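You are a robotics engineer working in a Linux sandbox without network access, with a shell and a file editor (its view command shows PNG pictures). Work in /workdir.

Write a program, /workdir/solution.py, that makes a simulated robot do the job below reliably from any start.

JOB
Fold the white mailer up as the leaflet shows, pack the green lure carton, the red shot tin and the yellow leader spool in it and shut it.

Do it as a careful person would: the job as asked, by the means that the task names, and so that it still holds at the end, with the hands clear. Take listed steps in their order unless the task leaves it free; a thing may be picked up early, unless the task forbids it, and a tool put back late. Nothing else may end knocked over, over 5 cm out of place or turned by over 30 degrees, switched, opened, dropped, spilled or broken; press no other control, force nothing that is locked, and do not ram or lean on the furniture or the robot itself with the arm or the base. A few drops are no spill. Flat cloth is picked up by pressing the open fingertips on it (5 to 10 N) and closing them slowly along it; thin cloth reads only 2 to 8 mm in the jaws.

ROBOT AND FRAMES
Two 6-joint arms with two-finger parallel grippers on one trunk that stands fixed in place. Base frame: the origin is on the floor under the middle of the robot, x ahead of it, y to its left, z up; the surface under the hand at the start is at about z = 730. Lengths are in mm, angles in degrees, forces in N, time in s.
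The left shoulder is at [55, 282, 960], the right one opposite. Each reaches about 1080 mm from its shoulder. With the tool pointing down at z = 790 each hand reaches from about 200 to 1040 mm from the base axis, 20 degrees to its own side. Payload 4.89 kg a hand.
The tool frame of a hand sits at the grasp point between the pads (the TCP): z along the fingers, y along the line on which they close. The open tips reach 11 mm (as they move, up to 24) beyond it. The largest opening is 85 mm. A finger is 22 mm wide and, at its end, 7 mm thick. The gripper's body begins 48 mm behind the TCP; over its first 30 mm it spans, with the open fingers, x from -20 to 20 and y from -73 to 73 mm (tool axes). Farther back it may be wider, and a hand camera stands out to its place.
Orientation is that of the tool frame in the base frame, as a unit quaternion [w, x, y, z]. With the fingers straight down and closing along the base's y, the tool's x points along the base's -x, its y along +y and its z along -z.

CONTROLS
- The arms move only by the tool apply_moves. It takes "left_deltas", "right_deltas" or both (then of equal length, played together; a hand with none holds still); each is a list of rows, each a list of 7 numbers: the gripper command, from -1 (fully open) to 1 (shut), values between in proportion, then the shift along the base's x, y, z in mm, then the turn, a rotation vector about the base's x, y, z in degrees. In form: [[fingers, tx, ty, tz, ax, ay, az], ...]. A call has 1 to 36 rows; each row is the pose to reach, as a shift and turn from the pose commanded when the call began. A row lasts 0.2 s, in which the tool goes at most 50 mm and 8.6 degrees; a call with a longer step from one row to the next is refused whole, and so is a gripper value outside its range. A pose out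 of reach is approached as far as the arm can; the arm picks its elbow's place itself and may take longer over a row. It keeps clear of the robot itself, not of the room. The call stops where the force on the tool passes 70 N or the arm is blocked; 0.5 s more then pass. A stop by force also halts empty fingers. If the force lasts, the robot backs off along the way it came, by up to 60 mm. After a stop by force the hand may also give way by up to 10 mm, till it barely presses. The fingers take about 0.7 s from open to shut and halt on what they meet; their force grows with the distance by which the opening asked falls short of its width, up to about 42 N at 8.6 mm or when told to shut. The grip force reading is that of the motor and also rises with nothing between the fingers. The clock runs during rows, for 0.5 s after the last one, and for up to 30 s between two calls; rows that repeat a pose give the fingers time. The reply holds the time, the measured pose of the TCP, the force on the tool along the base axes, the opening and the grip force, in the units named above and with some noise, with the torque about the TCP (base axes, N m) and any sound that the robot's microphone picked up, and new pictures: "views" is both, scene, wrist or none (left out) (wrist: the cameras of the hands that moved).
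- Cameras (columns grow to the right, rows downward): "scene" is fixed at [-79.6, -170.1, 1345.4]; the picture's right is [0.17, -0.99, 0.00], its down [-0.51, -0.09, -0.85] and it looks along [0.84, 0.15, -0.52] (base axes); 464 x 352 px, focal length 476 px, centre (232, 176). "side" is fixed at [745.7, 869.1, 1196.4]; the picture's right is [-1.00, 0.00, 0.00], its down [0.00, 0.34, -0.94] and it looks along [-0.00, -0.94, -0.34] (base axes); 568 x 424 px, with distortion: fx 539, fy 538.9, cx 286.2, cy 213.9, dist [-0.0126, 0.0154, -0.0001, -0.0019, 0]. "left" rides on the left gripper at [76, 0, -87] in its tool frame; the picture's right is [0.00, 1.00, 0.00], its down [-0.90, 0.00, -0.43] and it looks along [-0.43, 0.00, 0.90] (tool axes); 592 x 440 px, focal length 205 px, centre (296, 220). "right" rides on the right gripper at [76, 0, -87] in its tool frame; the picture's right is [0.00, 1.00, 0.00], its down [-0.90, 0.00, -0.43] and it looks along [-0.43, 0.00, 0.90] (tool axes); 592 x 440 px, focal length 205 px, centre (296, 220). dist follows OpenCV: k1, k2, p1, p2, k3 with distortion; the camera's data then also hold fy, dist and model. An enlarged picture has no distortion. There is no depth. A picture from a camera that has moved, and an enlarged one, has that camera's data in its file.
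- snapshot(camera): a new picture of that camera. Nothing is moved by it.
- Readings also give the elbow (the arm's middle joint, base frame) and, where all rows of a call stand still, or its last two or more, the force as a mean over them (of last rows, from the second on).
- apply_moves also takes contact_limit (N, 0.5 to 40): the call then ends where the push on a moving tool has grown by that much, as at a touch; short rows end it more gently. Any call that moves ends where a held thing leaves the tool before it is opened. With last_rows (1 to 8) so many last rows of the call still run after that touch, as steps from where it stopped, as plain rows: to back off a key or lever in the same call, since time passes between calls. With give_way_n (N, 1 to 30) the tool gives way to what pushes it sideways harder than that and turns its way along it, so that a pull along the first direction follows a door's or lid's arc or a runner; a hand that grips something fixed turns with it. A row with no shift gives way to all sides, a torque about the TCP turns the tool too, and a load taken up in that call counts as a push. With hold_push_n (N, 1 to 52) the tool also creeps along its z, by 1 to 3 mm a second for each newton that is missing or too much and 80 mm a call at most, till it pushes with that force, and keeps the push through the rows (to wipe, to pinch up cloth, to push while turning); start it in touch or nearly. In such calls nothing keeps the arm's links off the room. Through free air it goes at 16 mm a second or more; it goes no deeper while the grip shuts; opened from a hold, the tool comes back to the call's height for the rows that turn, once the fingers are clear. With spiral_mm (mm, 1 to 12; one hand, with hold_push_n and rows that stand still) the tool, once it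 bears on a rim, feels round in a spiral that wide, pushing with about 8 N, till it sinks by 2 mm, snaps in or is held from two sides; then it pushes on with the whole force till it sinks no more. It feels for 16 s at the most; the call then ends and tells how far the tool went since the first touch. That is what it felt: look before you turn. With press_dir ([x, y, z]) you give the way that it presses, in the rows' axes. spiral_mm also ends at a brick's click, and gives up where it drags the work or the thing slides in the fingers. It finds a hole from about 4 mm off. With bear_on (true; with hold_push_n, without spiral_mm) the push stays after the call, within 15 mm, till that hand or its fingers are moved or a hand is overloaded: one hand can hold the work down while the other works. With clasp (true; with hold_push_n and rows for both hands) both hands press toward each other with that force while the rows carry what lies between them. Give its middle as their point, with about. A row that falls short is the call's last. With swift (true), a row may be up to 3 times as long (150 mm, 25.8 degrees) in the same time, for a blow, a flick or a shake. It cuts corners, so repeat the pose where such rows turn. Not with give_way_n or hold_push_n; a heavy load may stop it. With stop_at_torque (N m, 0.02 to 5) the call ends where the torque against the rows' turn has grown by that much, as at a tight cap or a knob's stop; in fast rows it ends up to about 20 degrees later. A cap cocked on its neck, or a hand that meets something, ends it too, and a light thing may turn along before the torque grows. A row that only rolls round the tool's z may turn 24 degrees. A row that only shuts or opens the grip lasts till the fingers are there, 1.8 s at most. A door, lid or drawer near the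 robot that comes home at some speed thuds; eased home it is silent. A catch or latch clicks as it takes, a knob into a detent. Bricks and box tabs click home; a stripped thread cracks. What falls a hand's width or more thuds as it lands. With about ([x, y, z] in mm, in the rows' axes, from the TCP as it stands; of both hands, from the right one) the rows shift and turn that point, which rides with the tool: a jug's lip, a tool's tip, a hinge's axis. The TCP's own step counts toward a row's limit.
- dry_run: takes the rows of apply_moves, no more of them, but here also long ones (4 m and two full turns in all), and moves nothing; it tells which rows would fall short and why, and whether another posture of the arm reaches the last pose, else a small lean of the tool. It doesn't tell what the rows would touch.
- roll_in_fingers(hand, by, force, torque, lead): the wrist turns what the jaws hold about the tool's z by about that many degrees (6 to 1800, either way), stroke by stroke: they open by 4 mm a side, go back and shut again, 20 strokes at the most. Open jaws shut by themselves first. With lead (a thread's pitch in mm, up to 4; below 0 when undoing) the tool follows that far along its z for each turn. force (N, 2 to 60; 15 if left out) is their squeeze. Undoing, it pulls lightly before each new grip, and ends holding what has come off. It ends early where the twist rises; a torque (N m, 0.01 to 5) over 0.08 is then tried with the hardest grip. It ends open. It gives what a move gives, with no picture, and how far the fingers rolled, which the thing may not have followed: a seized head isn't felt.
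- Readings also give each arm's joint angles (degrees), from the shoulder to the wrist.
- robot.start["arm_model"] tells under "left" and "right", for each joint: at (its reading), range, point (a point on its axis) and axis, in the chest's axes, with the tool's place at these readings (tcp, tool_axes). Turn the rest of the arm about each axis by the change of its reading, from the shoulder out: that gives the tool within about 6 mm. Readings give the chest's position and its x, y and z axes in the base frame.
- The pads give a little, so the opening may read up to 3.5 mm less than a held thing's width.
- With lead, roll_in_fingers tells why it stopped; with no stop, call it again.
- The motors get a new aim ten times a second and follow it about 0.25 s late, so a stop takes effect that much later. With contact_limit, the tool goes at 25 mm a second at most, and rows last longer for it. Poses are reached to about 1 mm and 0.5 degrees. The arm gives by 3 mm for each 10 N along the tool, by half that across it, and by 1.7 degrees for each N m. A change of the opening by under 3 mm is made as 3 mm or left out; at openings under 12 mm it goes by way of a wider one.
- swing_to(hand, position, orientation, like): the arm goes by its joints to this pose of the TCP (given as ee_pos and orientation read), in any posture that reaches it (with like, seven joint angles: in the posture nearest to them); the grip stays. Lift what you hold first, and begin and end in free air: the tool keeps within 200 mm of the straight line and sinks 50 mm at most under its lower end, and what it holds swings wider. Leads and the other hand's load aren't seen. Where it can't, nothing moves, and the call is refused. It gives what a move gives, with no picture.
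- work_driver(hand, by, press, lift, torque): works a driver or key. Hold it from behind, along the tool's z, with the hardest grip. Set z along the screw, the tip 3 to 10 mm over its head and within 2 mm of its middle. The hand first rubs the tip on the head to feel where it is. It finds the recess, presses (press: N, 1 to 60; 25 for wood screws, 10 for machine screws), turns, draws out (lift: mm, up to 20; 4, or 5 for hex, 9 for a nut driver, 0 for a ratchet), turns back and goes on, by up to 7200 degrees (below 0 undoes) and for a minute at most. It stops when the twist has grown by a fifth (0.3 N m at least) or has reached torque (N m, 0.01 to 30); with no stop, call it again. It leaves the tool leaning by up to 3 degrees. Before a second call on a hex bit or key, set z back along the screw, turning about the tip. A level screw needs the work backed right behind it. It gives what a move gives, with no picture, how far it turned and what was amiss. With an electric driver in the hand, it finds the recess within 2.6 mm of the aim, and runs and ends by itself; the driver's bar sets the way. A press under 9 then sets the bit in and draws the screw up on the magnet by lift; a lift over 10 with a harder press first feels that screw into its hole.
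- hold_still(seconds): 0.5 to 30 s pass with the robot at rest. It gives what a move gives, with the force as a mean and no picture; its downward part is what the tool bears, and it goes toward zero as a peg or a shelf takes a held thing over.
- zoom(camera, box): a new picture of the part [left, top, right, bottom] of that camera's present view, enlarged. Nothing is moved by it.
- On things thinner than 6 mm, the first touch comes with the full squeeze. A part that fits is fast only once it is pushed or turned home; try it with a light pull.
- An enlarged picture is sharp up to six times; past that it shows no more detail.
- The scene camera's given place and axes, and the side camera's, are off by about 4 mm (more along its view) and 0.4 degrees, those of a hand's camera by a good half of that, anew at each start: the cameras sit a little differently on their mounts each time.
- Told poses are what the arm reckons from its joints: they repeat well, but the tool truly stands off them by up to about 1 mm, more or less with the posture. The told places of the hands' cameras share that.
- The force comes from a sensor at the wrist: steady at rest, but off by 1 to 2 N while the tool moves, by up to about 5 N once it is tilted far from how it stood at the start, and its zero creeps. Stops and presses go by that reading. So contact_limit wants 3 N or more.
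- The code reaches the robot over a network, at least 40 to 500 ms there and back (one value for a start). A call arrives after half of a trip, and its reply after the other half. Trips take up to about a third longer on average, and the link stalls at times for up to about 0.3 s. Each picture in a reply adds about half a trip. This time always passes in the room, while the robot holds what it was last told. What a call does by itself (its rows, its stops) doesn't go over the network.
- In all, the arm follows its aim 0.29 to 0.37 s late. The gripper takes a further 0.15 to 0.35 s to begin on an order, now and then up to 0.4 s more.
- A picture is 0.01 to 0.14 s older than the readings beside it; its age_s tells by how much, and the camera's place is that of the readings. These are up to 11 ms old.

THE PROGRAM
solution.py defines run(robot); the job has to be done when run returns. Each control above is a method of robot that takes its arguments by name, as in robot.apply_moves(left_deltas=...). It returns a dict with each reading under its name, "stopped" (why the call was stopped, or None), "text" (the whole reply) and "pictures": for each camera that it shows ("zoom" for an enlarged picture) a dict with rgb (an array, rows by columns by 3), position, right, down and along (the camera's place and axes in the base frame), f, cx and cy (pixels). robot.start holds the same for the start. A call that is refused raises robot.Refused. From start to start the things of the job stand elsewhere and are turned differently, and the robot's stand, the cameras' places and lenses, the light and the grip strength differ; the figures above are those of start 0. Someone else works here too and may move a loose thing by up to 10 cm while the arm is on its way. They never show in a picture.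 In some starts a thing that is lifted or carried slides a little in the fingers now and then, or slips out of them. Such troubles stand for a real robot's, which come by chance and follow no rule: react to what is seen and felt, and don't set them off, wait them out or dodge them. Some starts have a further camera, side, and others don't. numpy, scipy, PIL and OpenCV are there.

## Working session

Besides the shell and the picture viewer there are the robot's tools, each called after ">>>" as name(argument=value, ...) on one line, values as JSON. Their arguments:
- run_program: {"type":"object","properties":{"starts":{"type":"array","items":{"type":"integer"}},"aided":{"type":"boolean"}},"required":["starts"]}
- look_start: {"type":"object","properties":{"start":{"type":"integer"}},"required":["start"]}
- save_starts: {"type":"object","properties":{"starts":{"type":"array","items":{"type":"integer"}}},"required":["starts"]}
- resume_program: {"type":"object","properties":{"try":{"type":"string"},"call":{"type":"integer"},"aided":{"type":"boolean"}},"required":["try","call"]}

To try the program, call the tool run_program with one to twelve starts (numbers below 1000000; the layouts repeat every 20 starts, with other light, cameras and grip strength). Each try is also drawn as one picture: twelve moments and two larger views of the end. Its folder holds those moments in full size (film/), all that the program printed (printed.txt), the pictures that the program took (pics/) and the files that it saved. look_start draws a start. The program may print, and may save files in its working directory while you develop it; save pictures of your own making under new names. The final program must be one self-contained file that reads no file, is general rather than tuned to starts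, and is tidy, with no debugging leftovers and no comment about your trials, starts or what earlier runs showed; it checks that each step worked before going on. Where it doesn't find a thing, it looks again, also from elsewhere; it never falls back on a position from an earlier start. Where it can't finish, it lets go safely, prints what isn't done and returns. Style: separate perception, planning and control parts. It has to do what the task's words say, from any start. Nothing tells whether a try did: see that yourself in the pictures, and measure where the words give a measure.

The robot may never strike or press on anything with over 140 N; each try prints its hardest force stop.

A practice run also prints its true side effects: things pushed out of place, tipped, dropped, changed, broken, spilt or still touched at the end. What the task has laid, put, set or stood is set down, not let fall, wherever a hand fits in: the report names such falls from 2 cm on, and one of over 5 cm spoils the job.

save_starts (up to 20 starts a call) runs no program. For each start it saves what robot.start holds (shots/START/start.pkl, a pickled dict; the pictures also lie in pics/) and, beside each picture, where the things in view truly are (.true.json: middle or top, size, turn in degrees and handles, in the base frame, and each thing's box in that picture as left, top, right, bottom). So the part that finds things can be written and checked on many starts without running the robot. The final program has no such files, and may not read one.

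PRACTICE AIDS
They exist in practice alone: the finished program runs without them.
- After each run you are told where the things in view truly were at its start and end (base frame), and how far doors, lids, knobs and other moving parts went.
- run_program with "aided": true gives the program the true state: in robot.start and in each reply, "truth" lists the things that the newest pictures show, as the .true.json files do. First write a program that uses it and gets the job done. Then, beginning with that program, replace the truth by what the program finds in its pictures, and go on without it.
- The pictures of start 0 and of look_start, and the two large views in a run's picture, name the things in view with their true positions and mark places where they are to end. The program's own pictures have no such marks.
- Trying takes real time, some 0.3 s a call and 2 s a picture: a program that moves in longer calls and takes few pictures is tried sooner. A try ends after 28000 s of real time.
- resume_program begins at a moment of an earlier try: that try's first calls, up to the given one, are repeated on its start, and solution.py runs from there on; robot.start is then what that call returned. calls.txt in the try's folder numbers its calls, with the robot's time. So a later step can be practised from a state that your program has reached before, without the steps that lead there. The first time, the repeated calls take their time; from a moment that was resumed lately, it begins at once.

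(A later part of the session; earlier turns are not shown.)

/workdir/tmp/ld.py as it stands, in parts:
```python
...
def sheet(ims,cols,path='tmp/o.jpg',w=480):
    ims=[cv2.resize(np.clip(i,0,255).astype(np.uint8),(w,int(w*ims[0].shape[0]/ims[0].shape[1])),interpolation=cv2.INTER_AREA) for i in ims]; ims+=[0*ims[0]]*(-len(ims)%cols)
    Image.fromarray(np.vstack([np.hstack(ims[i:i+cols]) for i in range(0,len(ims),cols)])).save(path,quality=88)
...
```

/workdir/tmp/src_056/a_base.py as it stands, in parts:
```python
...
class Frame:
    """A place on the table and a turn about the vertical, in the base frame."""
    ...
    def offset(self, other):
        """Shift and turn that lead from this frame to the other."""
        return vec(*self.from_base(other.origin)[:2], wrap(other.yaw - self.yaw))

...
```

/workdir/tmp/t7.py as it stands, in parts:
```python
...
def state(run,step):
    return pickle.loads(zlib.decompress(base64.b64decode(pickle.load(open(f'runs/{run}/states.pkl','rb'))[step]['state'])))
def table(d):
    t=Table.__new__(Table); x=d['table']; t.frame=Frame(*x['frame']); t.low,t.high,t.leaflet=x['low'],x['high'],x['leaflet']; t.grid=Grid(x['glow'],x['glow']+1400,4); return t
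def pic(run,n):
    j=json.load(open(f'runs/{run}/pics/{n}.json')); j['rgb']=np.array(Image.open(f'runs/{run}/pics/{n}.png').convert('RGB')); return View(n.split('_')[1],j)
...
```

>>> run_program(starts=[85,75,73,78], aided=true)

```text
start 85: the program ran to its end; ended at 389 s after 194 calls; force stops 0; side effects: none; picture: runs/056_start85/film.png
truly, at the start (base frame, mm): white mailer middle [672.0, -99.0, 731.0], turned -139.0 degrees; green lure carton middle [911.0, 47.0, 738.0], turned -42.0 degrees; white mailer inside top [674.0, -102.0, 733.0], turned -139.0 degrees; red shot tin middle [997.0, 63.0, 738.0], turned -123.0 degrees; yellow leader spool middle [983.0, 170.0, 738.0], turned 99.0 degrees; white mailer right lid wing middle [706.0, -300.0, 731.0], turned to 0.0 degrees (shut 90.0, open 0.0); white mailer right back ear middle [641.0, -240.0, 731.0], turned to 0.0 degrees (shut 90.0, open 0.0); white mailer lid middle [785.0, -231.0, 731.0], turned to -0.0 degrees (shut 90.0, open 0.0); white mailer right wall top middle [550.0, -203.0, 731.0], turned to 0.0 degrees (shut 90.0, open 0.0); white mailer back wall middle [729.0, -166.0, 731.0], turned to -0.0 degrees (shut 90.0, open 0.0); white mailer right outer wall middle [577.0, -180.0, 731.0], turned to -0.0 degrees (shut 90.0, open 0.0); white mailer tuck flap middle [839.0, -294.0, 731.0], turned to -0.0 degrees (shut 90.0, open 0.0); white mailer right inner wall middle [524.0, -226.0, 731.0], turned to 0.0 degrees (shut 90.0, open 0.0); white mailer left lid wing middle [865.0, -163.0, 731.0], turned to 0.0 degrees (shut 90.0, open 0.0); white mailer right front ear middle [528.0, -108.0, 731.0], turned to -0.0 degrees (shut 90.0, open 0.0); white mailer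 left front ear middle [702.0, 42.0, 731.0], turned to -0.0 degrees (shut 90.0, open 0.0)
truly, at the end (base frame, mm): white mailer middle [589.0, -145.0, 731.0], turned -135.0 degrees; green lure carton middle [587.0, -146.0, 741.0], turned -135.0 degrees; white mailer inside top [591.0, -148.0, 733.0], turned -135.0 degrees; red shot tin middle [589.0, -145.0, 758.0], turned -132.0 degrees; yellow leader spool middle [591.0, -144.0, 774.0], turned 144.0 degrees; white mailer left wall top middle [653.0, -82.0, 794.0], turned to 93.4 degrees (shut 90.0, open 0.0); white mailer right wall top middle [525.0, -209.0, 794.0], turned to 92.6 degrees (shut 90.0, open 0.0); white mailer left front ear middle [630.0, -59.0, 762.0], turned to 89.5 degrees (shut 90.0, open 0.0); white mailer left lid wing middle [646.0, -89.0, 769.0], turned to 94.2 degrees (shut 90.0, open 0.0); white mailer left outer wall middle [655.0, -79.0, 763.0], turned to 89.6 degrees (shut 90.0, open 0.0); white mailer left inner wall middle [650.0, -84.0, 763.0], turned to 86.0 degrees (shut 90.0, open 0.0); white mailer right back ear middle [547.0, -231.0, 761.0], turned to 89.5 degrees (shut 90.0, open 0.0); white mailer right outer wall middle [522.0, -211.0, 763.0], turned to 89.6 degrees (shut 90.0, open 0.0); white mailer right lid wing middle [532.0, -203.0, 769.0], turned to 93.9 degrees (shut 90.0, open 0.0); white mailer left back ear middle [674.0, -104.0, 761.0], turned to 89.5 degrees (shut 90.0, open 0.0); white mailer right inner wall middle [527.0, -206.0, 763.0], turned to 86.7 degrees (shut 90.0, open 0.0)
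truly, parts that move: white mailer right lid wing turns from 90 (shut) to 0 (open) degrees: 0 at the start, 0 to 94.2 on the way, 93.9 at the end; white mailer right back ear turns from 90 (shut) to 0 (open) degrees: 0 at the start, -76.2 to 91.8 on the way, 89.5 at the end; white mailer lid turns from 90 (shut) to 0 (open) degrees: -0 at the start, -77.8 to 90.7 on the way, 90.7 at the end; white mailer right wall top turns from 90 (shut) to 0 (open) degrees: 0 at the start, 0 to 98.6 on the way, 92.6 at the end; white mailer back wall turns from 90 (shut) to 0 (open) degrees: -0 at the start, -0.1 to 162.5 on the way, 91.2 at the end; white mailer right outer wall turns from 90 (shut) to 0 (open) degrees: -0 at the start, -0 to 90.5 on the way, 89.6 at the end; white mailer tuck flap turns from 90 (shut) to 0 (open) degrees: -0 at the start, -0 to 114.7 on the way, 88.9 at the end; white mailer right inner wall turns from 90 (shut) to 0 (open) degrees: 0 at the start, 0 to 104.2 on the way, 86.7 at the end
0@0 1@6 2@17 3@26 4@39 5@45 6@55 7@64 8@73 9@83 10@94 11@115 12@136 13@157 14@171 15@180 16@186
END 194 388.1

start 75: the program ran to its end; ended at 403 s after 199 calls; force stops 0; side effects: none; picture: runs/056_start75/film.png
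truly, at the start (base frame, mm): white mailer middle [605.0, -158.0, 731.0], turned -129.0 degrees; green lure carton middle [818.0, 83.0, 738.0], turned -118.0 degrees; white mailer inside top [608.0, -160.0, 733.0], turned -129.0 degrees; red shot tin middle [981.0, 131.0, 738.0], turned 88.0 degrees; yellow leader spool middle [861.0, 208.0, 738.0], turned 68.0 degrees; white mailer right back ear middle [601.0, -302.0, 731.0], turned to 0.0 degrees (shut 90.0, open 0.0); white mailer back wall middle [674.0, -213.0, 731.0], turned to -0.0 degrees (shut 90.0, open 0.0); white mailer right lid wing middle [676.0, -349.0, 731.0], turned to 0.0 degrees (shut 90.0, open 0.0); white mailer lid middle [742.0, -266.0, 731.0], turned to -0.0 degrees (shut 90.0, open 0.0); white mailer right outer wall middle [527.0, -256.0, 731.0], turned to -0.0 degrees (shut 90.0, open 0.0); white mailer right wall top middle [506.0, -283.0, 731.0], turned to 0.0 degrees (shut 90.0, open 0.0); white mailer tuck flap middle [806.0, -318.0, 731.0], turned to -0.0 degrees (shut 90.0, open 0.0); white mailer right inner wall middle [484.0, -310.0, 731.0], turned to 0.0 degrees (shut 90.0, open 0.0); white mailer left back ear middle [745.0, -122.0, 731.0], turned to 0.0 degrees (shut 90.0, open 0.0); white mailer left lid wing middle [807.0, -184.0, 731.0], turned to 0.0 degrees (shut 90.0, open 0.0); white mailer right front ear middle [466.0, -194.0, 731.0], turned to -0.0 degrees (shut 90.0, open 0.0)
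truly, at the end (base frame, mm): white mailer middle [556.0, -112.0, 731.0], turned -136.0 degrees; green lure carton middle [556.0, -110.0, 741.0], turned -136.0 degrees; white mailer inside top [558.0, -115.0, 733.0], turned -136.0 degrees; yellow leader spool middle [556.0, -111.0, 774.0], turned 112.0 degrees; white mailer left wall top middle [620.0, -49.0, 794.0], turned to 92.0 degrees (shut 90.0, open 0.0); white mailer right wall top middle [491.0, -175.0, 794.0], turned to 92.1 degrees (shut 90.0, open 0.0); white mailer left front ear middle [598.0, -26.0, 762.0], turned to 89.5 degrees (shut 90.0, open 0.0); white mailer left lid wing middle [614.0, -57.0, 769.0], turned to 94.1 degrees (shut 90.0, open 0.0); white mailer left outer wall middle [623.0, -47.0, 763.0], turned to 89.6 degrees (shut 90.0, open 0.0); white mailer left inner wall middle [618.0, -52.0, 763.0], turned to 87.3 degrees (shut 90.0, open 0.0); white mailer right back ear middle [512.0, -197.0, 761.0], turned to 89.5 degrees (shut 90.0, open 0.0); white mailer right outer wall middle [489.0, -177.0, 763.0], turned to 89.6 degrees (shut 90.0, open 0.0); white mailer right lid wing middle [498.0, -168.0, 769.0], turned to 94.0 degrees (shut 90.0, open 0.0); white mailer right inner wall middle [494.0, -172.0, 763.0], turned to 87.2 degrees (shut 90.0, open 0.0); white mailer left back ear middle [642.0, -71.0, 761.0], turned to 89.5 degrees (shut 90.0, open 0.0); white mailer right front ear middle [469.0, -152.0, 762.0], turned to 89.5 degrees (shut 90.0, open 0.0)
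truly, parts that move: white mailer right back ear turns from 90 (shut) to 0 (open) degrees: 0 at the start, -76 to 92.9 on the way, 89.5 at the end; white mailer back wall turns from 90 (shut) to 0 (open) degrees: -0 at the start, -0.1 to 162.4 on the way, 91.2 at the end; white mailer right lid wing turns from 90 (shut) to 0 (open) degrees: 0 at the start, 0 to 94.3 on the way, 94 at the end; white mailer lid turns from 90 (shut) to 0 (open) degrees: -0 at the start, -77.5 to 90.7 on the way, 90.7 at the end; white mailer right outer wall turns from 90 (shut) to 0 (open) degrees: -0 at the start, -0 to 90.5 on the way, 89.6 at the end; white mailer right wall top turns from 90 (shut) to 0 (open) degrees: 0 at the start, 0 to 97.2 on the way, 92.1 at the end; white mailer tuck flap turns from 90 (shut) to 0 (open) degrees: -0 at the start, -0 to 115.6 on the way, 88.9 at the end; white mailer right inner wall turns from 90 (shut) to 0 (open) degrees: 0 at the start, 0 to 105.8 on the way, 87.2 at the end
0@0 1@6 2@17 3@26 4@42 5@48 6@57 7@66 8@72 9@81 10@92 11@120 12@141 13@162 14@176 15@185 16@191
END 199 402.2

start 73: the program ran to its end; ended at 413 s after 191 calls; force stops 0; side effects: none; picture: runs/056_start73/film.png
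truly, at the start (base frame, mm): white mailer middle [610.0, -49.0, 731.0], turned -146.0 degrees; green lure carton middle [904.0, 83.0, 738.0], turned 41.0 degrees; white mailer inside top [612.0, -53.0, 733.0], turned -146.0 degrees; red shot tin middle [937.0, 296.0, 738.0], turned 56.0 degrees; yellow leader spool middle [870.0, 205.0, 738.0], turned -94.0 degrees; white mailer back wall middle [659.0, -122.0, 731.0], turned to -0.0 degrees (shut 90.0, open 0.0); white mailer right back ear middle [564.0, -186.0, 731.0], turned to 0.0 degrees (shut 90.0, open 0.0); white mailer lid middle [708.0, -193.0, 731.0], turned to -0.0 degrees (shut 90.0, open 0.0); white mailer right lid wing middle [621.0, -253.0, 731.0], turned to 0.0 degrees (shut 90.0, open 0.0); white mailer right outer wall middle [506.0, -120.0, 731.0], turned to -0.0 degrees (shut 90.0, open 0.0); white mailer left back ear middle [753.0, -56.0, 731.0], turned to 0.0 degrees (shut 90.0, open 0.0); white mailer left lid wing middle [795.0, -134.0, 731.0], turned to 0.0 degrees (shut 90.0, open 0.0); white mailer right wall top middle [478.0, -140.0, 731.0], turned to 0.0 degrees (shut 90.0, open 0.0); white mailer tuck flap middle [755.0, -262.0, 731.0], turned to -0.0 degrees (shut 90.0, open 0.0); white mailer left outer wall middle [713.0, 21.0, 731.0], turned to -0.0 degrees (shut 90.0, open 0.0); white mailer front wall middle [560.0, 23.0, 731.0], turned to 0.0 degrees (shut 90.0, open 0.0)
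truly, at the end (base frame, mm): white mailer middle [578.0, -63.0, 731.0], turned -146.0 degrees; green lure carton middle [579.0, -61.0, 741.0], turned 33.0 degrees; white mailer inside top [580.0, -66.0, 733.0], turned -146.0 degrees; red shot tin middle [577.0, -61.0, 758.0], turned 34.0 degrees; yellow leader spool middle [577.0, -60.0, 774.0], turned -60.0 degrees; white mailer left wall top middle [653.0, -13.0, 794.0], turned to 93.4 degrees (shut 90.0, open 0.0); white mailer right wall top middle [503.0, -113.0, 794.0], turned to 91.4 degrees (shut 90.0, open 0.0); white mailer left front ear middle [635.0, 14.0, 762.0], turned to 89.5 degrees (shut 90.0, open 0.0); white mailer left lid wing middle [645.0, -19.0, 770.0], turned to 94.2 degrees (shut 90.0, open 0.0); white mailer left outer wall middle [656.0, -11.0, 763.0], turned to 89.6 degrees (shut 90.0, open 0.0); white mailer left inner wall middle [650.0, -15.0, 763.0], turned to 86.0 degrees (shut 90.0, open 0.0); white mailer right back ear middle [520.0, -139.0, 761.0], turned to 89.5 degrees (shut 90.0, open 0.0); white mailer right outer wall middle [500.0, -115.0, 763.0], turned to 89.6 degrees (shut 90.0, open 0.0); white mailer right lid wing middle [512.0, -108.0, 769.0], turned to 94.0 degrees (shut 90.0, open 0.0); white mailer left back ear middle [670.0, -39.0, 761.0], turned to 89.5 degrees (shut 90.0, open 0.0); white mailer right inner wall middle [506.0, -111.0, 763.0], turned to 88.0 degrees (shut 90.0, open 0.0)
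truly, parts that move: white mailer back wall turns from 90 (shut) to 0 (open) degrees: -0 at the start, -0.1 to 162.4 on the way, 91.2 at the end; white mailer right back ear turns from 90 (shut) to 0 (open) degrees: 0 at the start, -76.1 to 91.9 on the way, 89.5 at the end; white mailer lid turns from 90 (shut) to 0 (open) degrees: -0 at the start, -77.7 to 90.7 on the way, 90.7 at the end; white mailer right lid wing turns from 90 (shut) to 0 (open) degrees: 0 at the start, 0 to 94.3 on the way, 94 at the end; white mailer right outer wall turns from 90 (shut) to 0 (open) degrees: -0 at the start, -0 to 90.4 on the way, 89.6 at the end; white mailer left back ear turns from 90 (shut) to 0 (open) degrees: 0 at the start, -76.1 to 92.4 on the way, 89.5 at the end; white mailer left lid wing turns from 90 (shut) to 0 (open) degrees: 0 at the start, 0 to 94.6 on the way, 94.2 at the end; white mailer right wall top turns from 90 (shut) to 0 (open) degrees: 0 at the start, 0 to 94 on the way, 91.4 at the end
0@0 1@6 2@17 3@26 4@39 5@45 6@56 7@65 8@71 9@80 10@91 11@112 12@133 13@154 14@168 15@177 16@183
END 191 411.9

start 78: the program ran to its end; ended at 421 s after 185 calls; force stops 0; side effects: none; picture: runs/056_start78/film.png
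truly, at the start (base frame, mm): white mailer middle [362.0, 234.0, 731.0], turned -104.0 degrees; green lure carton middle [320.0, 570.0, 738.0], turned 169.0 degrees; white mailer inside top [366.0, 233.0, 733.0], turned -104.0 degrees; red shot tin middle [433.0, 619.0, 738.0], turned -45.0 degrees; yellow leader spool middle [316.0, 650.0, 738.0], turned 95.0 degrees; white mailer right lid wing middle [507.0, 90.0, 731.0], turned to 0.0 degrees (shut 90.0, open 0.0); white mailer right back ear middle [419.0, 102.0, 731.0], turned to 0.0 degrees (shut 90.0, open 0.0); white mailer left inner wall middle [409.0, 423.0, 731.0], turned to 0.0 degrees (shut 90.0, open 0.0); white mailer right wall top middle [324.0, 79.0, 731.0], turned to 0.0 degrees (shut 90.0, open 0.0); white mailer left wall top middle [400.0, 390.0, 731.0], turned to 0.0 degrees (shut 90.0, open 0.0); white mailer right inner wall middle [316.0, 46.0, 731.0], turned to 0.0 degrees (shut 90.0, open 0.0); white mailer right outer wall middle [332.0, 113.0, 731.0], turned to -0.0 degrees (shut 90.0, open 0.0); white mailer lid middle [532.0, 193.0, 731.0], turned to -0.0 degrees (shut 90.0, open 0.0); white mailer left front ear middle [306.0, 367.0, 731.0], turned to -0.0 degrees (shut 90.0, open 0.0); white mailer left outer wall middle [392.0, 356.0, 731.0], turned to -0.0 degrees (shut 90.0, open 0.0); white mailer back wall middle [448.0, 213.0, 731.0], turned to -0.0 degrees (shut 90.0, open 0.0)
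truly, at the end (base frame, mm): white mailer middle [420.0, -184.0, 84.0], turned 31.0 degrees; green lure carton middle [317.0, 570.0, 738.0], turned 168.0 degrees; white mailer inside top [422.0, -188.0, 85.0], turned 31.0 degrees; red shot tin middle [433.0, 619.0, 738.0], turned -45.0 degrees; yellow leader spool middle [316.0, 650.0, 738.0], turned 95.0 degrees
truly, parts that move: white mailer right lid wing turns from 90 (shut) to 0 (open) degrees: 0 at the start, 0 to 1.3 on the way, 1.1 at the end; white mailer right back ear turns from 90 (shut) to 0 (open) degrees: 0 at the start, -71.8 to 92.6 on the way, 89.5 at the end; white mailer left inner wall turns from 90 (shut) to 0 (open) degrees: 0 at the start, 0 to 98.9 on the way, 87.6 at the end; white mailer right wall top turns from 90 (shut) to 0 (open) degrees: 0 at the start, 0 to 98.4 on the way, 91.8 at the end; white mailer left wall top turns from 90 (shut) to 0 (open) degrees: 0 at the start, 0 to 99.2 on the way, 91.7 at the end; white mailer right inner wall turns from 90 (shut) to 0 (open) degrees: 0 at the start, 0 to 101.3 on the way, 87.5 at the end; white mailer right outer wall turns from 90 (shut) to 0 (open) degrees: -0 at the start, -0 to 90.5 on the way, 89.6 at the end; white mailer lid turns from 90 (shut) to 0 (open) degrees: -0 at the start, -76.7 to 1.4 on the way, -39.4 at the end
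   look67 reckon[0.3 0.6 0.4] | vision[0.9 0.5 0.2] ba83(84) li-30(-38) a0.85
   look136 reckon[0. 0. 0.] | vision[135.2  25.6  12.3] li-38(-39) a0.73
   !137 thud, thudleft hand out of reach, approached as far as the arm can: row 3 (row 3: the arm would meet the other arm; short by 16.0 mm and 1.0 degrees)
FAILED packing the green lure carton 137 Failure('an arm could not follow its path') ['<lambda>:1243', 'pack:1604', 'carry:1580', 'move:1758', 'move:1254', 'move:1190']
   now [0. 0. 0.]  [38.4, 85.2]
   look148 reckon[0. 0. 0.] | vision[-0.3 -6.8 -0.7] li-39(nan) a0.10
   look151 reckon[0. 0. 0.] | vision[-0.6 -6.2 -0.3] li-39(nan) a0.10
FAILED packing the green lure carton 152 Failure('the fingers did not catch the wall') ['<lambda>:1243', 'pack:1595', 'keep_ready:1532', 'set_ready:1518', 'hold:1301', 'require:1218']
   now [0. 0. 0.]  [85.2, 0.0]
   look160 reckon[0. 0. 0.] | vision[-0.7 -5.5 -3.1] li-39(nan) a0.11
   look163 reckon[0. 0. 0.] | vision[109.8  75.   26.9] li-40(nan) a0.30
   look166 reckon[0. 0. 0.] | vision[  -1.  -105.6   -1.9] li-39(nan) a0.27
FAILED packing the green lure carton 170 Failure('the fingers did not catch the wall') ['<lambda>:1243', 'pack:1595', 'keep_ready:1532', 'set_ready:1518', 'hold:1301', 'require:1218']
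   now [0. 0. 0.]  [85.2, 0.0]
   look178 reckon[0. 0. 0.] | vision[-0.1 -6.2  0.2] li-41(nan) a0.21
   look181 reckon[0. 0. 0.] | vision[ 0.2 -7.1 -0.2] li-43(nan) a0.22
FAILED packing the green lure carton 182 Failure('the fingers did not catch the wall') ['<lambda>:1243', 'pack:1595', 'keep_ready:1532', 'set_ready:1518', 'hold:1301', 'require:1218']
   now [0. 0. 0.]  [85.2, 0.0]
0@0 1@6 2@40 3@49 4@64 5@73 6@83 7@92 8@101 9@110 10@121
```

View /workdir/runs/056_start78/film.png

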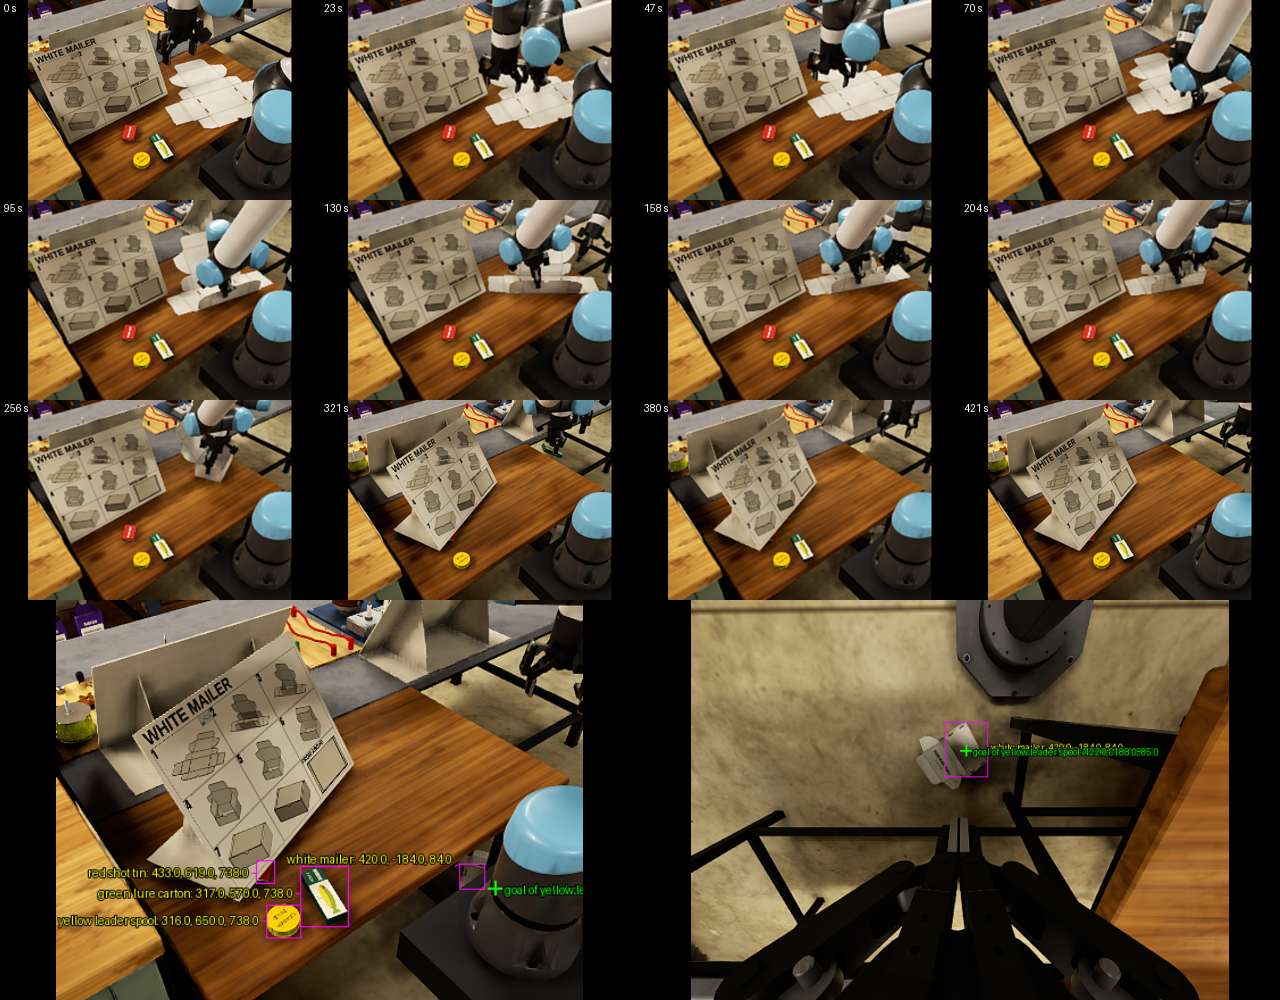

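```bash
cd /workdir/runs/056_start78; sed -n '/--- 9/,$p' moves.txt | head -60; sed -n '120,140p' calls.txt | cut -c1-200; ls; ls pics | tail -60 | head -40
```

```text
--- 9 setting the tray ready
111 t272.9 l*[-150.7  -49.8  170.9] e[-0.7  0.2  0.9] F[-0.4  0.4 -0.6] w85.2 | r [89.1  0.1 30.5] e[ 0.4 -0.1  0.5] F[-0.7 -0.8 -0.6] w9.6
   look113 reckon[1.  0.1 0.4] | vision[0.7 0.1 0.1] li-39(-39) a0.78 || RBE90 RT93 LT93 RI88 RO90 li-39 ba89 RFE90 fr90
115 t279.4 l*[-152.8  106.1  170.9] e[-0.5 -0.8  0.9] F[-0.1 -0.4 -0.3] w85.2 | r*[ 12.  -74.5  30.7] e[1.1 0.3 0.7] F[-0.3 -0.2  0.1] w9.6
   look117 reckon[ 0.5 -0.5 -0.1] | vision[-0.7  1.3  0.2] li-34(-39) a0.72 || RBE90 RT93 LT93 RI88 RO90 li-39 ba89 RFE90 fr90
   slide [-33.   4. -60.]
118 t283.8 l [-148.8  -51.6  170.6] e[ 0.3 -0.5  0.6] F[ 0.3 -0.1 -0.6] w85.2 | r*[90.1 -1.1 95.4] e[-0.1  0.6  0.4] F[-0.9  0.1 -0.7] w31.6
119 t287.5 l*[-149.7  -50.6  170.4] e[ 0.3 -0.6  0.4] F[ 0.1 -0.5  0.1] w85.2 | r*[180.   39.6 170.2] e[ 0.  -0.4  0.2] F[-0.5  0.  -0.3] w85.2
   look121 reckon[-0.7  1.3  0.1] | vision[-0.1  1.  -0. ] li-37(nan) a0.79 || RBE90 LI86 RT92 LT93 RI88 RO90 LFE90 LO90 LBE90
--- 10 packing the green lure carton
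122 t291.2 l*[-150.2  -50.6  170.3] e[-0.2 -0.6  0.3] F[-0.2 -0.6 -0.2] w85.2 | r*[179.9  40.3 170.1] e[-0.1  0.3  0.1] F[-0.4 -0.3 -0.2] w85.2
   look124 reckon[-0.1  1.  -0. ] | vision[ 0.3  1.  -0. ] li-37(nan) a0.80 || RBE90 LI86 RT92 LT93 RI88 RO90 LFE90 LO90 LBE90
127 t298.1 l*[-265.9 -393.9  110.4] e[ 0.2 -1.1  0.4] F[0.5 1.2 0.1] w85.2 | r [179.3  40.3 170.1] e[-0.3  0.3  0.1] F[-0.6 -0.2 -0.2] w85.2
129 t301.3 l*[-252.5 -409.7   38.1] e[ 1.  -0.1  0.6] F[ 0.4 -0.4  0.3] w62.4 | r [179.6  40.4 170.1] e[0.  0.4 0.1] F[ 0.  -0.2 -0.1] w85.2
131 t304.8 l*[-253.  -408.9    3.2] e[ 0.6 -0.2  0.7] F[ 0.3 -0.3  0.1] w62.4 | r [179.6  40.4 170.1] e[0.  0.4 0.1] F[-0.2  0.3 -0.2] w85.2
132 t307.9 l*[-253.1 -408.9    3.5] e[ 0.5 -0.3  1. ] F[ 0.  -0.2  0.3] w35.6 | r [179.5  40.4 170.1] e[-0.1  0.3  0.1] F[ 0.2  0.4 -0.1] w85.2
133 t312.8 l*[-169.4  -10.5   91.4] e[ 0.6 -0.5  0.9] F[ 0.3  0.2 -0.5] w38.4 | r [179.5  40.4 170. ] e[-0.1  0.4  0. ] F[-0.1 -0.3  0.4] w85.2
134 t315.7 l*[-0.2 -0.6 91.2] e[-0.2 -0.6  0.7] F[-0.3 -0.2  0.1] w38.4 | r [179.6  40.4 170.1] e[0.  0.4 0.1] F[-0.3 -0.2 -0.1] w85.2
   look136 reckon[0. 0. 0.] | vision[135.2  25.6  12.3] li-38(-39) a0.73 || LI88 RT92 LT92 RI88 li-39 LFE90 LO90 LBE90
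   !137 thud, thudleft hand out of reach, approached as far as the arm can: row 3 (row 3: the arm would meet the other arm; short by 16.0 mm and 1.0 degrees)
137 t320.0 l*[-50.1   0.4  90.3] e[0. 0. 0.] F[-0.6 -0.1 -0.6] w38.4 | r [ 46.7   5.1 170.1] e[0.2 0.4 0.1] F[-0.2 -0.3  0.1] w85.2
141 t329.8 l*[-471.6 -340.8   13.1] e[0.6 0.8 1.6] F[-0.3 -1.3  2.2] w35.6 | r [ 46.8   5.1 170.2] e[0.1 0.  0.1] F[ 0.5 -1.   0.3] w85.2
   !142 stopped in row 6 (left hand): the force on the tool changed by as much as was asked; the commanded pose now lies on the row's line, as far along as the tool got
142 t332.1 l*[-472.1 -341.5    4. ] e[0. 0. 0.] F[-0.1 -0.1  0.8] w35.6 | r [ 46.5   5.  170.1] e[-0.2 -0.1  0. ] F[-1.  -0.5  0.1] w85.2
143 t334.2 l*[-472.2 -341.6    4. ] e[-0.1 -0.1 -0. ] F[-0.2 -0.2 -0.1] w42.4 | r [ 46.5   5.  170.1] e[-0.2 -0.1  0. ] F[-1.3 -0.5  0.1] w85.2
146 t344.4 l*[-150.5  -50.2  169.1] e[-0.5 -0.2 -0.9] F[ 0.2 -0.2 -0.2] w85.2 | r*[180.4  40.3 169.7] e[ 0.4  0.3 -0.3] F[-0.9 -0.  -0.2] w85.2
   look148 reckon[0. 0. 0.] | vision[-0.3 -6.8 -0.7] li-39(nan) a0.10 || 
149 t349.0 l*[-151.1  -49.8  169.7] e[-1.1  0.2 -0.3] F[-0.6  0.1 -0.2] w85.2 | r*[179.5  40.4 169.5] e[-0.5  0.4 -0.5] F[-0.3 -0.1  0.4] w85.2
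   look151 reckon[0. 0. 0.] | vision[-0.6 -6.2 -0.3] li-39(nan) a0.10 || 
152 t358.0 l [-150.3  -44.3  169.6] e[-1.1  0.2 -0.4] F[-0.5  0.5 -0.1] w85.2 | r*[90.1  0.4 29.9] e[ 0.1  0.4 -0.1] F[-0.1 -0.   0.9] w0.0
158 t370.3 l*[-149.9  -50.1  170. ] e[ 0.1 -0.1  0. ] F[ 0.3 -0.3  0.5] w85.2 | r*[180.1  40.2 169.9] e[ 0.1  0.2 -0.1] F[-0.5 -0.7 -0.1] w85.2
   look160 reckon[0. 0. 0.] | vision[-0.7 -5.5 -3.1] li-39(nan) a0.11 || 
161 t375.1 l*[-149.9  -49.8  170.3] e[0.1 0.2 0.3] F[ 0.5 -0.1 -0.6] w85.2 | r*[180.1  40.2 169.7] e[ 0.1  0.2 -0.3] F[-0.6  0.3  0.9] w85.2
   look163 reckon[0. 0. 0.] | vision[109.8  75.   26.9] li-40(nan) a0.30 || 
164 t379.7 l*[-149.6  -49.7  169.7] e[ 0.4  0.3 -0.3] F[ 0.1  0.5 -0.4] w85.2 | r*[180.   40.7 169.6] e[ 0.   0.7 -0.4] F[0.1 0.1 0.3] w85.2
   look166 reckon[0. 0. 0.] | vision[  -1.  -105.6   -1.9] li-39(nan) a0.27 || 
167 t384.5 l*[-149.6  -49.3  169.9] e[ 0.4  0.7 -0.1] F[-0.   0.3 -0.6] w85.2 | r*[179.9  40.4 169.5] e[-0.1  0.4 -0.5] F[-0.8  0.4 -0.5] w85.2
   look169 reckon[0. 0. 0.] | vision[ 0.  -0.2 -0.3] li-39(nan) a0.18 || 
170 t393.2 l [-149.3  -50.1  170. ] e[0.4 0.4 0. ] F[-0.5 -0.3 -0.5] w85.2 | r*[89.7 -0.  29.7] e[-0.3 -0.  -0.3] F[ 0.   0.  -0.1] w0.0
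176 t405.1 l*[-149.7  -49.9  169.6] e[ 0.3  0.1 -0.4] F[-0.5 -0.1  0.1] w85.2 | r*[179.5  41.1 169.7] e[-0.5  1.1 -0.3] F[-0.6 -1.   0. ] w85.2
   look178 reckon[0. 0. 0.] | vision[-0.1 -6.2  0.2] li-41(nan) a0.21 || 
179 t409.7 l*[-149.9  -49.4  169.5] e[ 0.1  0.6 -0.5] F[0.1 0.9 0.6] w85.2 | r*[179.8  41.2 170.1] e[-0.2  1.2  0.1] F[ 0.2  0.5 -0.4] w85.2
   look181 reckon[0. 0. 0.] | vision[ 0.2 -7.1 -0.2] li-43(nan) a0.22 || 
182 t418.3 l [-149.9  -43.1  169.6] e[ 0.1  0.4 -0.4] F[ 0.4  0.4 -0.6] w85.2 | r*[89.6  0.6 29.9] e[-0.4  0.6 -0.1] F[-0.   0.1  0.7] w0.0
120 287.9 s snapshot
121 288.7 s snapshot
122 291.2 s apply_moves
123 291.6 s snapshot
124 292.4 s snapshot
125 293.2 s snapshot
126 294.0 s snapshot
127 298.1 s apply_moves
128 298.5 s snapshot
129 301.3 s apply_moves
130 301.7 s snapshot
131 304.8 s apply_moves
132 307.9 s apply_moves
133 312.8 s apply_moves
134 315.7 s apply_moves
135 316.2 s snapshot
136 316.9 s snapshot
137 320.0 s apply_moves
138 320.5 s snapshot
139 321.3 s snapshot
140 322.0 s snapshot
calls.txt
film
film.png
look049.pkl
look052.pkl
look064.pkl
look067.pkl
look073.pkl
look086.pkl
look091.pkl
look095.pkl
look101.pkl
look113.pkl
look117.pkl
look121.pkl
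look124.pkl
look136.pkl
look148.pkl
look151.pkl
look160.pkl
look163.pkl
look166.pkl
look169.pkl
look178.pkl
look181.pkl
moves.txt
pics
printed.txt
solution.py
states.pkl
tray.txt
168_left.json
168_left.png
169_right.json
169_right.png
171_scene.json
171_scene.png
172_left.json
172_left.png
173_right.json
173_right.png
181_left.json
181_left.png
182_right.json
182_right.png
184_left.json
184_left.png
185_right.json
185_right.png
188_scene.json
188_scene.png
189_left.json
189_left.png
190_right.json
190_right.png
194_left.json
194_left.png
195_right.json
195_right.png
197_left.json
197_left.png
198_right.json
198_right.png
201_left.json
201_left.png
202_right.json
202_right.png
204_left.json
204_left.png
205_right.json
205_right.png
```

```bash
cd /workdir; cat tmp/t7.py | head -60; cat tmp/ld.py; ls runs/056_start78/pics | sed -n '70,130p' | grep png | tr '\n' ' '; ls runs/056_start78/film; grep -n "slide" runs/056_start78/moves.txt; sed -n 1,50p runs/056_start78/moves.txt | cut -c1-200
```

```text
exec(open('tmp/ld.py').read())
import json,zlib,base64
def state(run,step):
    return pickle.loads(zlib.decompress(base64.b64decode(pickle.load(open(f'runs/{run}/states.pkl','rb'))[step]['state'])))
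def table(d):
    t=Table.__new__(Table); x=d['table']; t.frame=Frame(*x['frame']); t.low,t.high,t.leaflet=x['low'],x['high'],x['leaflet']; t.grid=Grid(x['glow'],x['glow']+1400,4); return t
def pic(run,n):
    j=json.load(open(f'runs/{run}/pics/{n}.json')); j['rgb']=np.array(Image.open(f'runs/{run}/pics/{n}.png').convert('RGB')); return View(n.split('_')[1],j)
if __name__=='__main__':
  d=state('050_start21',12); E=Eyes(); E.mounts=d['mounts']; T=table(d); print(T.low,T.high,T.leaflet,d['items'],d['frame'])
  for n in ('159_left','162_left'):
    v=pic('050_start21',n); f=E.find_item(ITEMS[2],[v],T); print(n,f and (f.x,f.y), E.place_item(ITEMS[2],v,vec(948,307))[0])
  px=v.project(vec(948,307,746)[None],np.zeros(6))[0].astype(int); print(px, v.rgb[px[1]-25:px[1]+26:10,px[0]-20])
  print(v.rgb[px[1]-60:px[1]+61:20,px[0]-50])
  m=colours(v.rgb); sheet([v.rgb,np.dstack([m['yellow'],m['wood'],m['white']])*255.],2,w=592)
import sys,pickle,time,glob; sys.path.insert(0,'tmp'); import common
from PIL import Image
for f in sorted(glob.glob('src/*.py')): exec(compile(open(f).read(),f,'exec'))
np.set_printoptions(precision=1,suppress=True,linewidth=220)
def true_frame(things):
    P=[];B=[]
    for t in things:
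        n=t['name']
        if n=='white mailer': P.append((0,0)); B.append(t['centre'][:2])
        elif 'pivot' in t and 'mailer' in n:
            loc={'lid':(0,119.4),'tuck flap':(0,229),'back wall':(0,HY),'front wall':(0,-HY),'right outer wall':(HX,0),'left outer wall':(-HX,0),'right wall top':(156.3,0),'left wall top':(-156.3,0),'right inner wall':(163,0),'left inner wall':(-163,0)}.get(n[13:])
            if loc: P.append(loc); B.append(t['pivot'][:2])
    P=np.array(P,float);B=np.array(B,float);a=P-P.mean(0);b=B-B.mean(0)
    th=np.degrees(np.arctan2((a[:,0]*b[:,1]-a[:,1]*b[:,0]).sum(),(a*b).sum()))
    return Frame(*(B.mean(0)-rot(Z,th)[:2,:2]@P.mean(0)),th)
def survey(i):
    d=pickle.load(open(f'runs/042_start{i}/survey.pkl','rb'))
    V={('start',k):View(k,p) for k,p in d['start']['pictures'].items()}
    V.update({(t,c):View(c,p) for t,c,p in d['views']})
    th={t['name']:t for t in d['truth']+d['truth2']+common.all_truth(i)}
    return V,true_frame(th.values()),th
def sheet(ims,cols,path='tmp/o.jpg',w=480):
    ims=[cv2.resize(np.clip(i,0,255).astype(np.uint8),(w,int(w*ims[0].shape[0]/ims[0].shape[1])),interpolation=cv2.INTER_AREA) for i in ims]; ims+=[0*ims[0]]*(-len(ims)%cols)
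    Image.fromarray(np.vstack([np.hstack(ims[i:i+cols]) for i in range(0,len(ims),cols)])).save(path,quality=88)
S8=(0,4,5,7,9,12,13,16)
118_left.png 121_left.png 122_right.png 128_left.png 129_right.png 143_left.png 144_right.png 145_left.png 147_left.png 148_right.png 152_left.png 153_right.png 155_left.png 156_right.png 157_left.png 158_right.png 160_left.png 162_left.png 168_left.png 169_right.png 171_scene.png 172_left.png 173_right.png 181_left.png 182_right.png 184_left.png 185_right.png 188_scene.png 189_left.png 190_right.png 194_left.png 00_0s.png
01_23s.png
02_47s.png
03_70s.png
04_95s.png
05_130s.png
06_158s.png
07_204s.png
08_256s.png
09_321s.png
10_380s.png
11_421s.png
31:   slide [ 29.  37. -26.]
46:   slide [-13.  34.  17.]
69:   slide [23. 81. 47.]
87:   slide [-33.   4. -60.]
--- 0 finding the mailer
1 t4.8 l*[-150.2  -10.   179.7] e[-0.2  0.  -0.3] F[ 0.2 -0.3 -0.4] w85.2 | r*[110.2  49.7 170.1] e[ 0.2 -0.3  0.1] F[ 0.1 -0.2  0.7] w85.2
4 t10.2 l*[-129.9  -19.8  150.3] e[0.1 0.2 0.3] F[0.2 0.1 0. ] w85.2 | r*[109.7  30.4 149.5] e[-0.3  0.4 -0.5] F[-0.3  0.1  1.1] w85.2
--- 1 raising the front wall
7 t17.1 l*[ -9.7 -38.3  87.7] e[-0.3  0.7  0.1] F[0.2 0.1 0.2] w60.4 | r*[-7.9 39.9 88.8] e[ 0.1 -0.1 -0.2] F[-0.1 -1.2  0.2] w0.0
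10 t21.7 l*[-220.1  -65.6  170.3] e[-0.1 -0.2  0.3] F[ 0.5  0.  -0.1] w85.2 | r*[-0.1 45.1 78.9] e[-0.1  0.1 -0.1] F[0.3 0.3 0.9] w0.0
11 t23.4 l [-219.9  -65.5  170.2] e[ 0.1 -0.1  0.2] F[ 0.8 -0.  -0.2] w85.2 | r*[-0.1 45.   8.9] e[-0.1  0.  -0.1] F[ 1.1 -0.3  0.8] w0.0
13 t27.9 l [-219.9  -65.6  170.3] e[ 0.1 -0.2  0.3] F[ 0.7 -0.3 -0.2] w85.2 | r*[41.7 93.8  2.9] e[-2.4 -1.2  0.1] F[-3.2 -5.  13.3] w0.0
15 t32.5 l*[-30.4 -95.5  87.5] e[-0.4 -0.4 -0.1] F[-0.3  0.2  0.1] w60.4 | r*[-8.  40.9 88.7] e[ 0.   0.9 -0.3] F[ 0.1 -1.9 -0.7] w0.0
18 t37.1 l*[-150.    -9.9  179.9] e[ 0.   0.1 -0.1] F[-0.6 -0.2 -0.3] w85.2 | r*[109.9  50.9 169.8] e[-0.1  0.9 -0.2] F[-0.2 -0.5 -0.6] w84.8
22 t42.6 l*[-22.3 -76.9  87.9] e[-0.6 -0.3  0.3] F[ 0.5 -0.2  0.1] w60.4 | r*[-7.5 40.8 88.5] e[ 0.5  0.8 -0.5] F[ 0.1 -1.3  0.1] w0.0
25 t47.3 l*[-211.8  -83.4  170.4] e[-0.  -0.   0.4] F[ 0.5 -0.1 -0.1] w85.2 | r*[-0.  45.3 78.9] e[-0.   0.3 -0.1] F[ 0.8 -0.6  0.8] w0.0
26 t49.0 l [-211.7  -83.4  170.3] e[ 0.  -0.1  0.3] F[ 0.4 -0.1  0. ] w85.2 | r*[ 0.  45.5  8.2] e[ 0.   0.5 -0.8] F[-0.3 -0.2  0.9] w0.0
28 t52.8 l [-211.6  -83.5  170.4] e[ 0.1 -0.2  0.4] F[ 0.2 -0.5 -0.1] w85.2 | r*[ 6.6 66.6  2.7] e[-1.  -1.1  0.2] F[-0.8 -4.8 10.5] w0.0
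30 t57.4 l*[-30.3 -95.6  87.8] e[-0.3 -0.6  0.2] F[-0.5 -0.1  0.4] w60.4 | r*[-8.1 40.3 88.9] e[-0.1  0.3 -0.1] F[-0.8 -1.  -0.7] w0.0
33 t60.7 l [-25.6 -85.8  87.8] e[-0.5 -0.7  0.2] F[-0.5 -0.3  0.4] w60.4 | r*[-8.  40.   9.3] e[-0.   0.   0.3] F[0.  0.  1.6] w0.0
36 t65.5 l*[-30.3 -95.2   4. ] e[-0.3 -0.1  0.4] F[-0.2 -0.4  0.2] w60.4 | r [-8.1 40.5  7.8] e[-0.1  0.   0. ] F[ 4.5 -6.5 27.6] w0.0
37 t70.0 l*[-30.6 -78.9  13.1] e[-0.6 -5.4 -1.4] F[ -3.9 -13.   -1. ] w62.8 | r [-8.1 44.2  7.7] e[-0.1  3.7 -0.1] F[ 3.4  3.6 26.8] w0.0
38 t72.7 l*[-29.8 -28.   59. ] e[ 0.2 -2.   4.4] F[-0.4 -6.1 14.9] w62.8 | r [-8.  44.3  7.7] e[-0.   3.8 -0.1] F[ 2.7  3.1 26.6] w0.0
39 t78.3 l*[-29.7 -53.6  30.8] e[0.3 2.8 0.8] F[ 2.3  5.6 -1. ] w3.6 | r [-8.8 43.4  7.8] e[-0.8  2.9  0.1] F[ 1.6  1.5 27.4] w0.0
--- 2 creasing the back wall
41 t82.1 l [-29.9 -56.2  30.9] e[0.1 0.2 0.9] F[ 0.3 -0.4  0.7] w2.8 | r*[ 60.7 105.7  10.2] e[ 0.7 -0.3  0.2] F[-0.7 -1.5  0. ] w0.0
43 t89.4 l*[-30.3 -20.2 111.1] e[-0.3  0.8  1.4] F[-1.7  1.2 -0.3] w2.8 | r [ 60.3 106.1   7.8] e[-0.2  0.3 -0. ] F[ 4.6 -4.8 29.5] w0.0
45 t93.6 l [-29.8 -20.9 110.7] e[0.2 0.1 1. ] F[ 1.3 -0.   0.7] w2.8 | r*[195.   99.3 189.1] e[ 0.  -0.7 -0.9] F[-0.2 -0.1  0.2] w0.0
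46 t95.5 l*[-30.5 -56.6  31.4] e[-0.5 -0.2  1.4] F[ 0.9 -0.   1.4] w3.2 | r [194.8  99.4 189.6] e[-0.2 -0.6 -0.4] F[ 0.  -0.6  0.2] w0.0
47 t97.6 l [-30.6 -56.5  31.1] e[-0.6 -0.1  1.1] F[ 0.7 -0.   1.2] w3.2 | r*[180.2  39.8 170.4] e[ 0.2 -0.2  0.4] F[0.1 0.5 0.6] w85.2
   look49 reckon[ 1.6 -0.8  0.2] | vision[1.2 0.5 0.2] ba39(39) a0.88 || ba39 fr90
--- 3 raising the back wall
50 t102.2 l*[-22.   -2.4  31.6] e[-0.2  0.5  1.6] F[ 0.7 -0.   0.5] w2.8 | r*[208.9  -6.9 169.9] e[-0.4  0.  -0.1] F[-0.1 -0.5  0.7] w85.2
   look52 reckon[ 1.8  0.4 -0.3] | vision[0.6 0.8 0.1] ba39(39) a0.85 || ba39 fr90
   slide [ 29.  37. -26.]
53 t107.0 l*[-28.6 -69.8  28.5] e[0.2 0.  1.8] F[1.2 1.1 1. ] w2.8 | r*[ 35.  273.1  98.9] e[-0.  -0.  -0.3] F[0.2 0.  0.1] w0.0
54 t113.0 l [-29.1 -70.5  28.4] e[-0.3 -0.7  1.7] F[-0.3 -1.5  0.2] w2.8 | r*[25.8 39.1 53.4] e[ 0.8  0.5 -0.5] F[0.7 1.6 0.4] w0.0
55 t115.1 l [-29.  -71.9  28.6] e[-0.2 -2.1  1.9] F[-1.6 -7.9  5.2] w3.2 | r*[24.9 12.  34.6] e[-0.1  8.3 13.9] F[10.1 16.  32.6] w0.0
56 t118.0 l*[-29.7 -58.7  31. ] e[-0.9 -2.3  1. ] F[ -5.  -13.9  -0.3] w3.2 | r [24.2  8.6 29.5] e[-0.8  5.   8.7] F[ 6.2 12.1 23.1] w0.0
57 t120.0 l [-29.8 -58.7  31. ] e[-1.  -2.3  1. ] F[ -5.1 -13.9  -0.9] w3.2 | r*[24.1  8.2 29.1] e[-0.9  6.1 13. ] F[ 6.5 14.7 31.3] w0.0
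58 t121.9 l [-29.8 -58.8  31. ] e[-1.  -2.4  1. ] F[ -5.6 -14.1  -1.7] w3.2 | r*[24.1  7.6 27.3] e[-0.9  6.4 16. ] F[ 9.9 13.6 37.9] w0.0
59 t123.8 l [-29.8 -58.9  31. ] e[-1.  -2.5  1. ] F[ -6.  -14.5  -2.3] w3.2 | r*[24.   6.2 23.6] e[-1.   5.7 17.1] F[ 9.2 12.1 40.7] w0.0
60 t125.9 l*[-29.8 -59.9  30.8] e[-1.  -2.1  0.8] F[-3.  -9.  -0.9] w3.2 | r [23.8  4.1 19.3] e[-1.2  3.6 12.9] F[ 6.1  7.1 32.4] w0.0
61 t129.7 l [-28.8 -57.7  31.3] e[-0.   0.2  1.3] F[ 0.6  0.2 -0.3] w2.8 | r*[164.1 110.1  35.5] e[-0.9  0.1  0.5] F[ 0.  -0.2 -0.2] w0.0
62 t132.6 l [-28.8 -57.7  31.4] e[-0.   0.2  1.4] F[ 0.7 -0.4  0.6] w2.8 | r*[180.2  40.  170.2] e[0.2 0.  0.2] F[-0.4 -0.3 -0.7] w85.2
   look64 reckon[0.2 1.  0.5] | vision[0.5 1.3 0.3] ba85(85) li-33(-38) a0.85 || li-38 ba85 LBE-35 fr89
--- 4 folding the right ears
65 t136.6 l*[-24.9 -29.5  31.4] e[-0.3  0.7  1.4] F[ 0.5  0.5 -0.1] w2.8 | r*[146.3 124.9 169.3] e[-0.1  0.1 -0.7] F[ 0.3 -1.  -0.1] w85.2
   look67 reckon[0.3 0.6 0.4] | vision[0.9 0.5 0.2] ba83(84) li-30(-38) a0.85 || li-38 ba84 LBE-35 fr89
   slide [-13.  34.  17.]
68 t141.4 l [-29.3 -57.7  31.5] e[0.  0.5 1.5] F[ 0.3 -0.7  0.4] w2.8 | r*[151.5 117.1  46. ] e[-0.4 -0.3 -0. ] F[ 1.  -0.   0.8] w0.0
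71 t160.4 l [-29.4 -57.7  31.4] e[-0.   0.6  1.4] F[ 0.2 -0.8  0.3] w2.8 | r*[149.6 -29.8 109.4] e[-0.4  0.2 -0.6] F[0.1 0.4 0.1] w0.0
   look73 reckon[0.9 0.5 0.2] | vision[-0.7  0.9  0.2] ba83(81) li-32(nan) RBE91(92) RFE88(89) a0.81 || RBE92 ba81 RFE89 fr89
--- 5 locking the right wall
```

```bash
cd /workdir; cat > tmp/t14.py <<'E'
__name__='x'
exec(open('tmp/t7.py').read())
r='056_start78'
d=state(r,10); T=table(d); print(vars(T.frame)['x'],T.frame.y,T.frame.yaw,T.low,T.high,T.leaflet); print(d['frame'],T.frame.offset(Frame(*d['frame'])))
for k in range(1,11):
    d=state(r,k); print(k,T.frame.offset(Frame(*d['frame'])))
print({n:T.frame.offset(Frame(*f)) for n,f in d['items'].items()})
ims=[pic(r,n).rgb for n in ('155_left','156_right','160_left','162_left','168_left','169_right')]+[np.array(Image.open(f'runs/{r}/film/{n}.png').convert('RGB')) for n in ('08_256s','09_321s')]+[pic(r,'171_scene').rgb]
sheet(ims,3,w=520)
E
python3 tmp/t14.py
```

```text
362.93346859488935 233.39963622318746 270.0 [-572. -112.] [256. 356.] (np.float64(-388.00000000000006), np.float64(-152.00000000000009), np.float64(163.99999999999983))
(np.float64(520.8516382552865), np.float64(133.54987479135346), np.float64(236.79080925208416)) [ 99.8 157.9 -33.2]
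1 [  0.    0.  -13.5]
2 [ 36.   35.7 -12.5]
3 [ 35.9  37.  -12.6]
4 [ 72.8  66.7 -38.3]
5 [ 82.  102.8 -21.5]
6 [ 82.  102.8 -21.5]
7 [ 80.8 102.3 -21. ]
8 [131.1 169.9  26.9]
9 [131.1 169.9  26.9]
10 [ 99.8 157.9 -33.2]
{'green lure carton': array([-334.5,  -44.6, -102. ]), 'red shot tin': array([-383.7,   70.4, -135. ]), 'yellow leader spool': array([-416.3,  -47.9,   90. ])}
```

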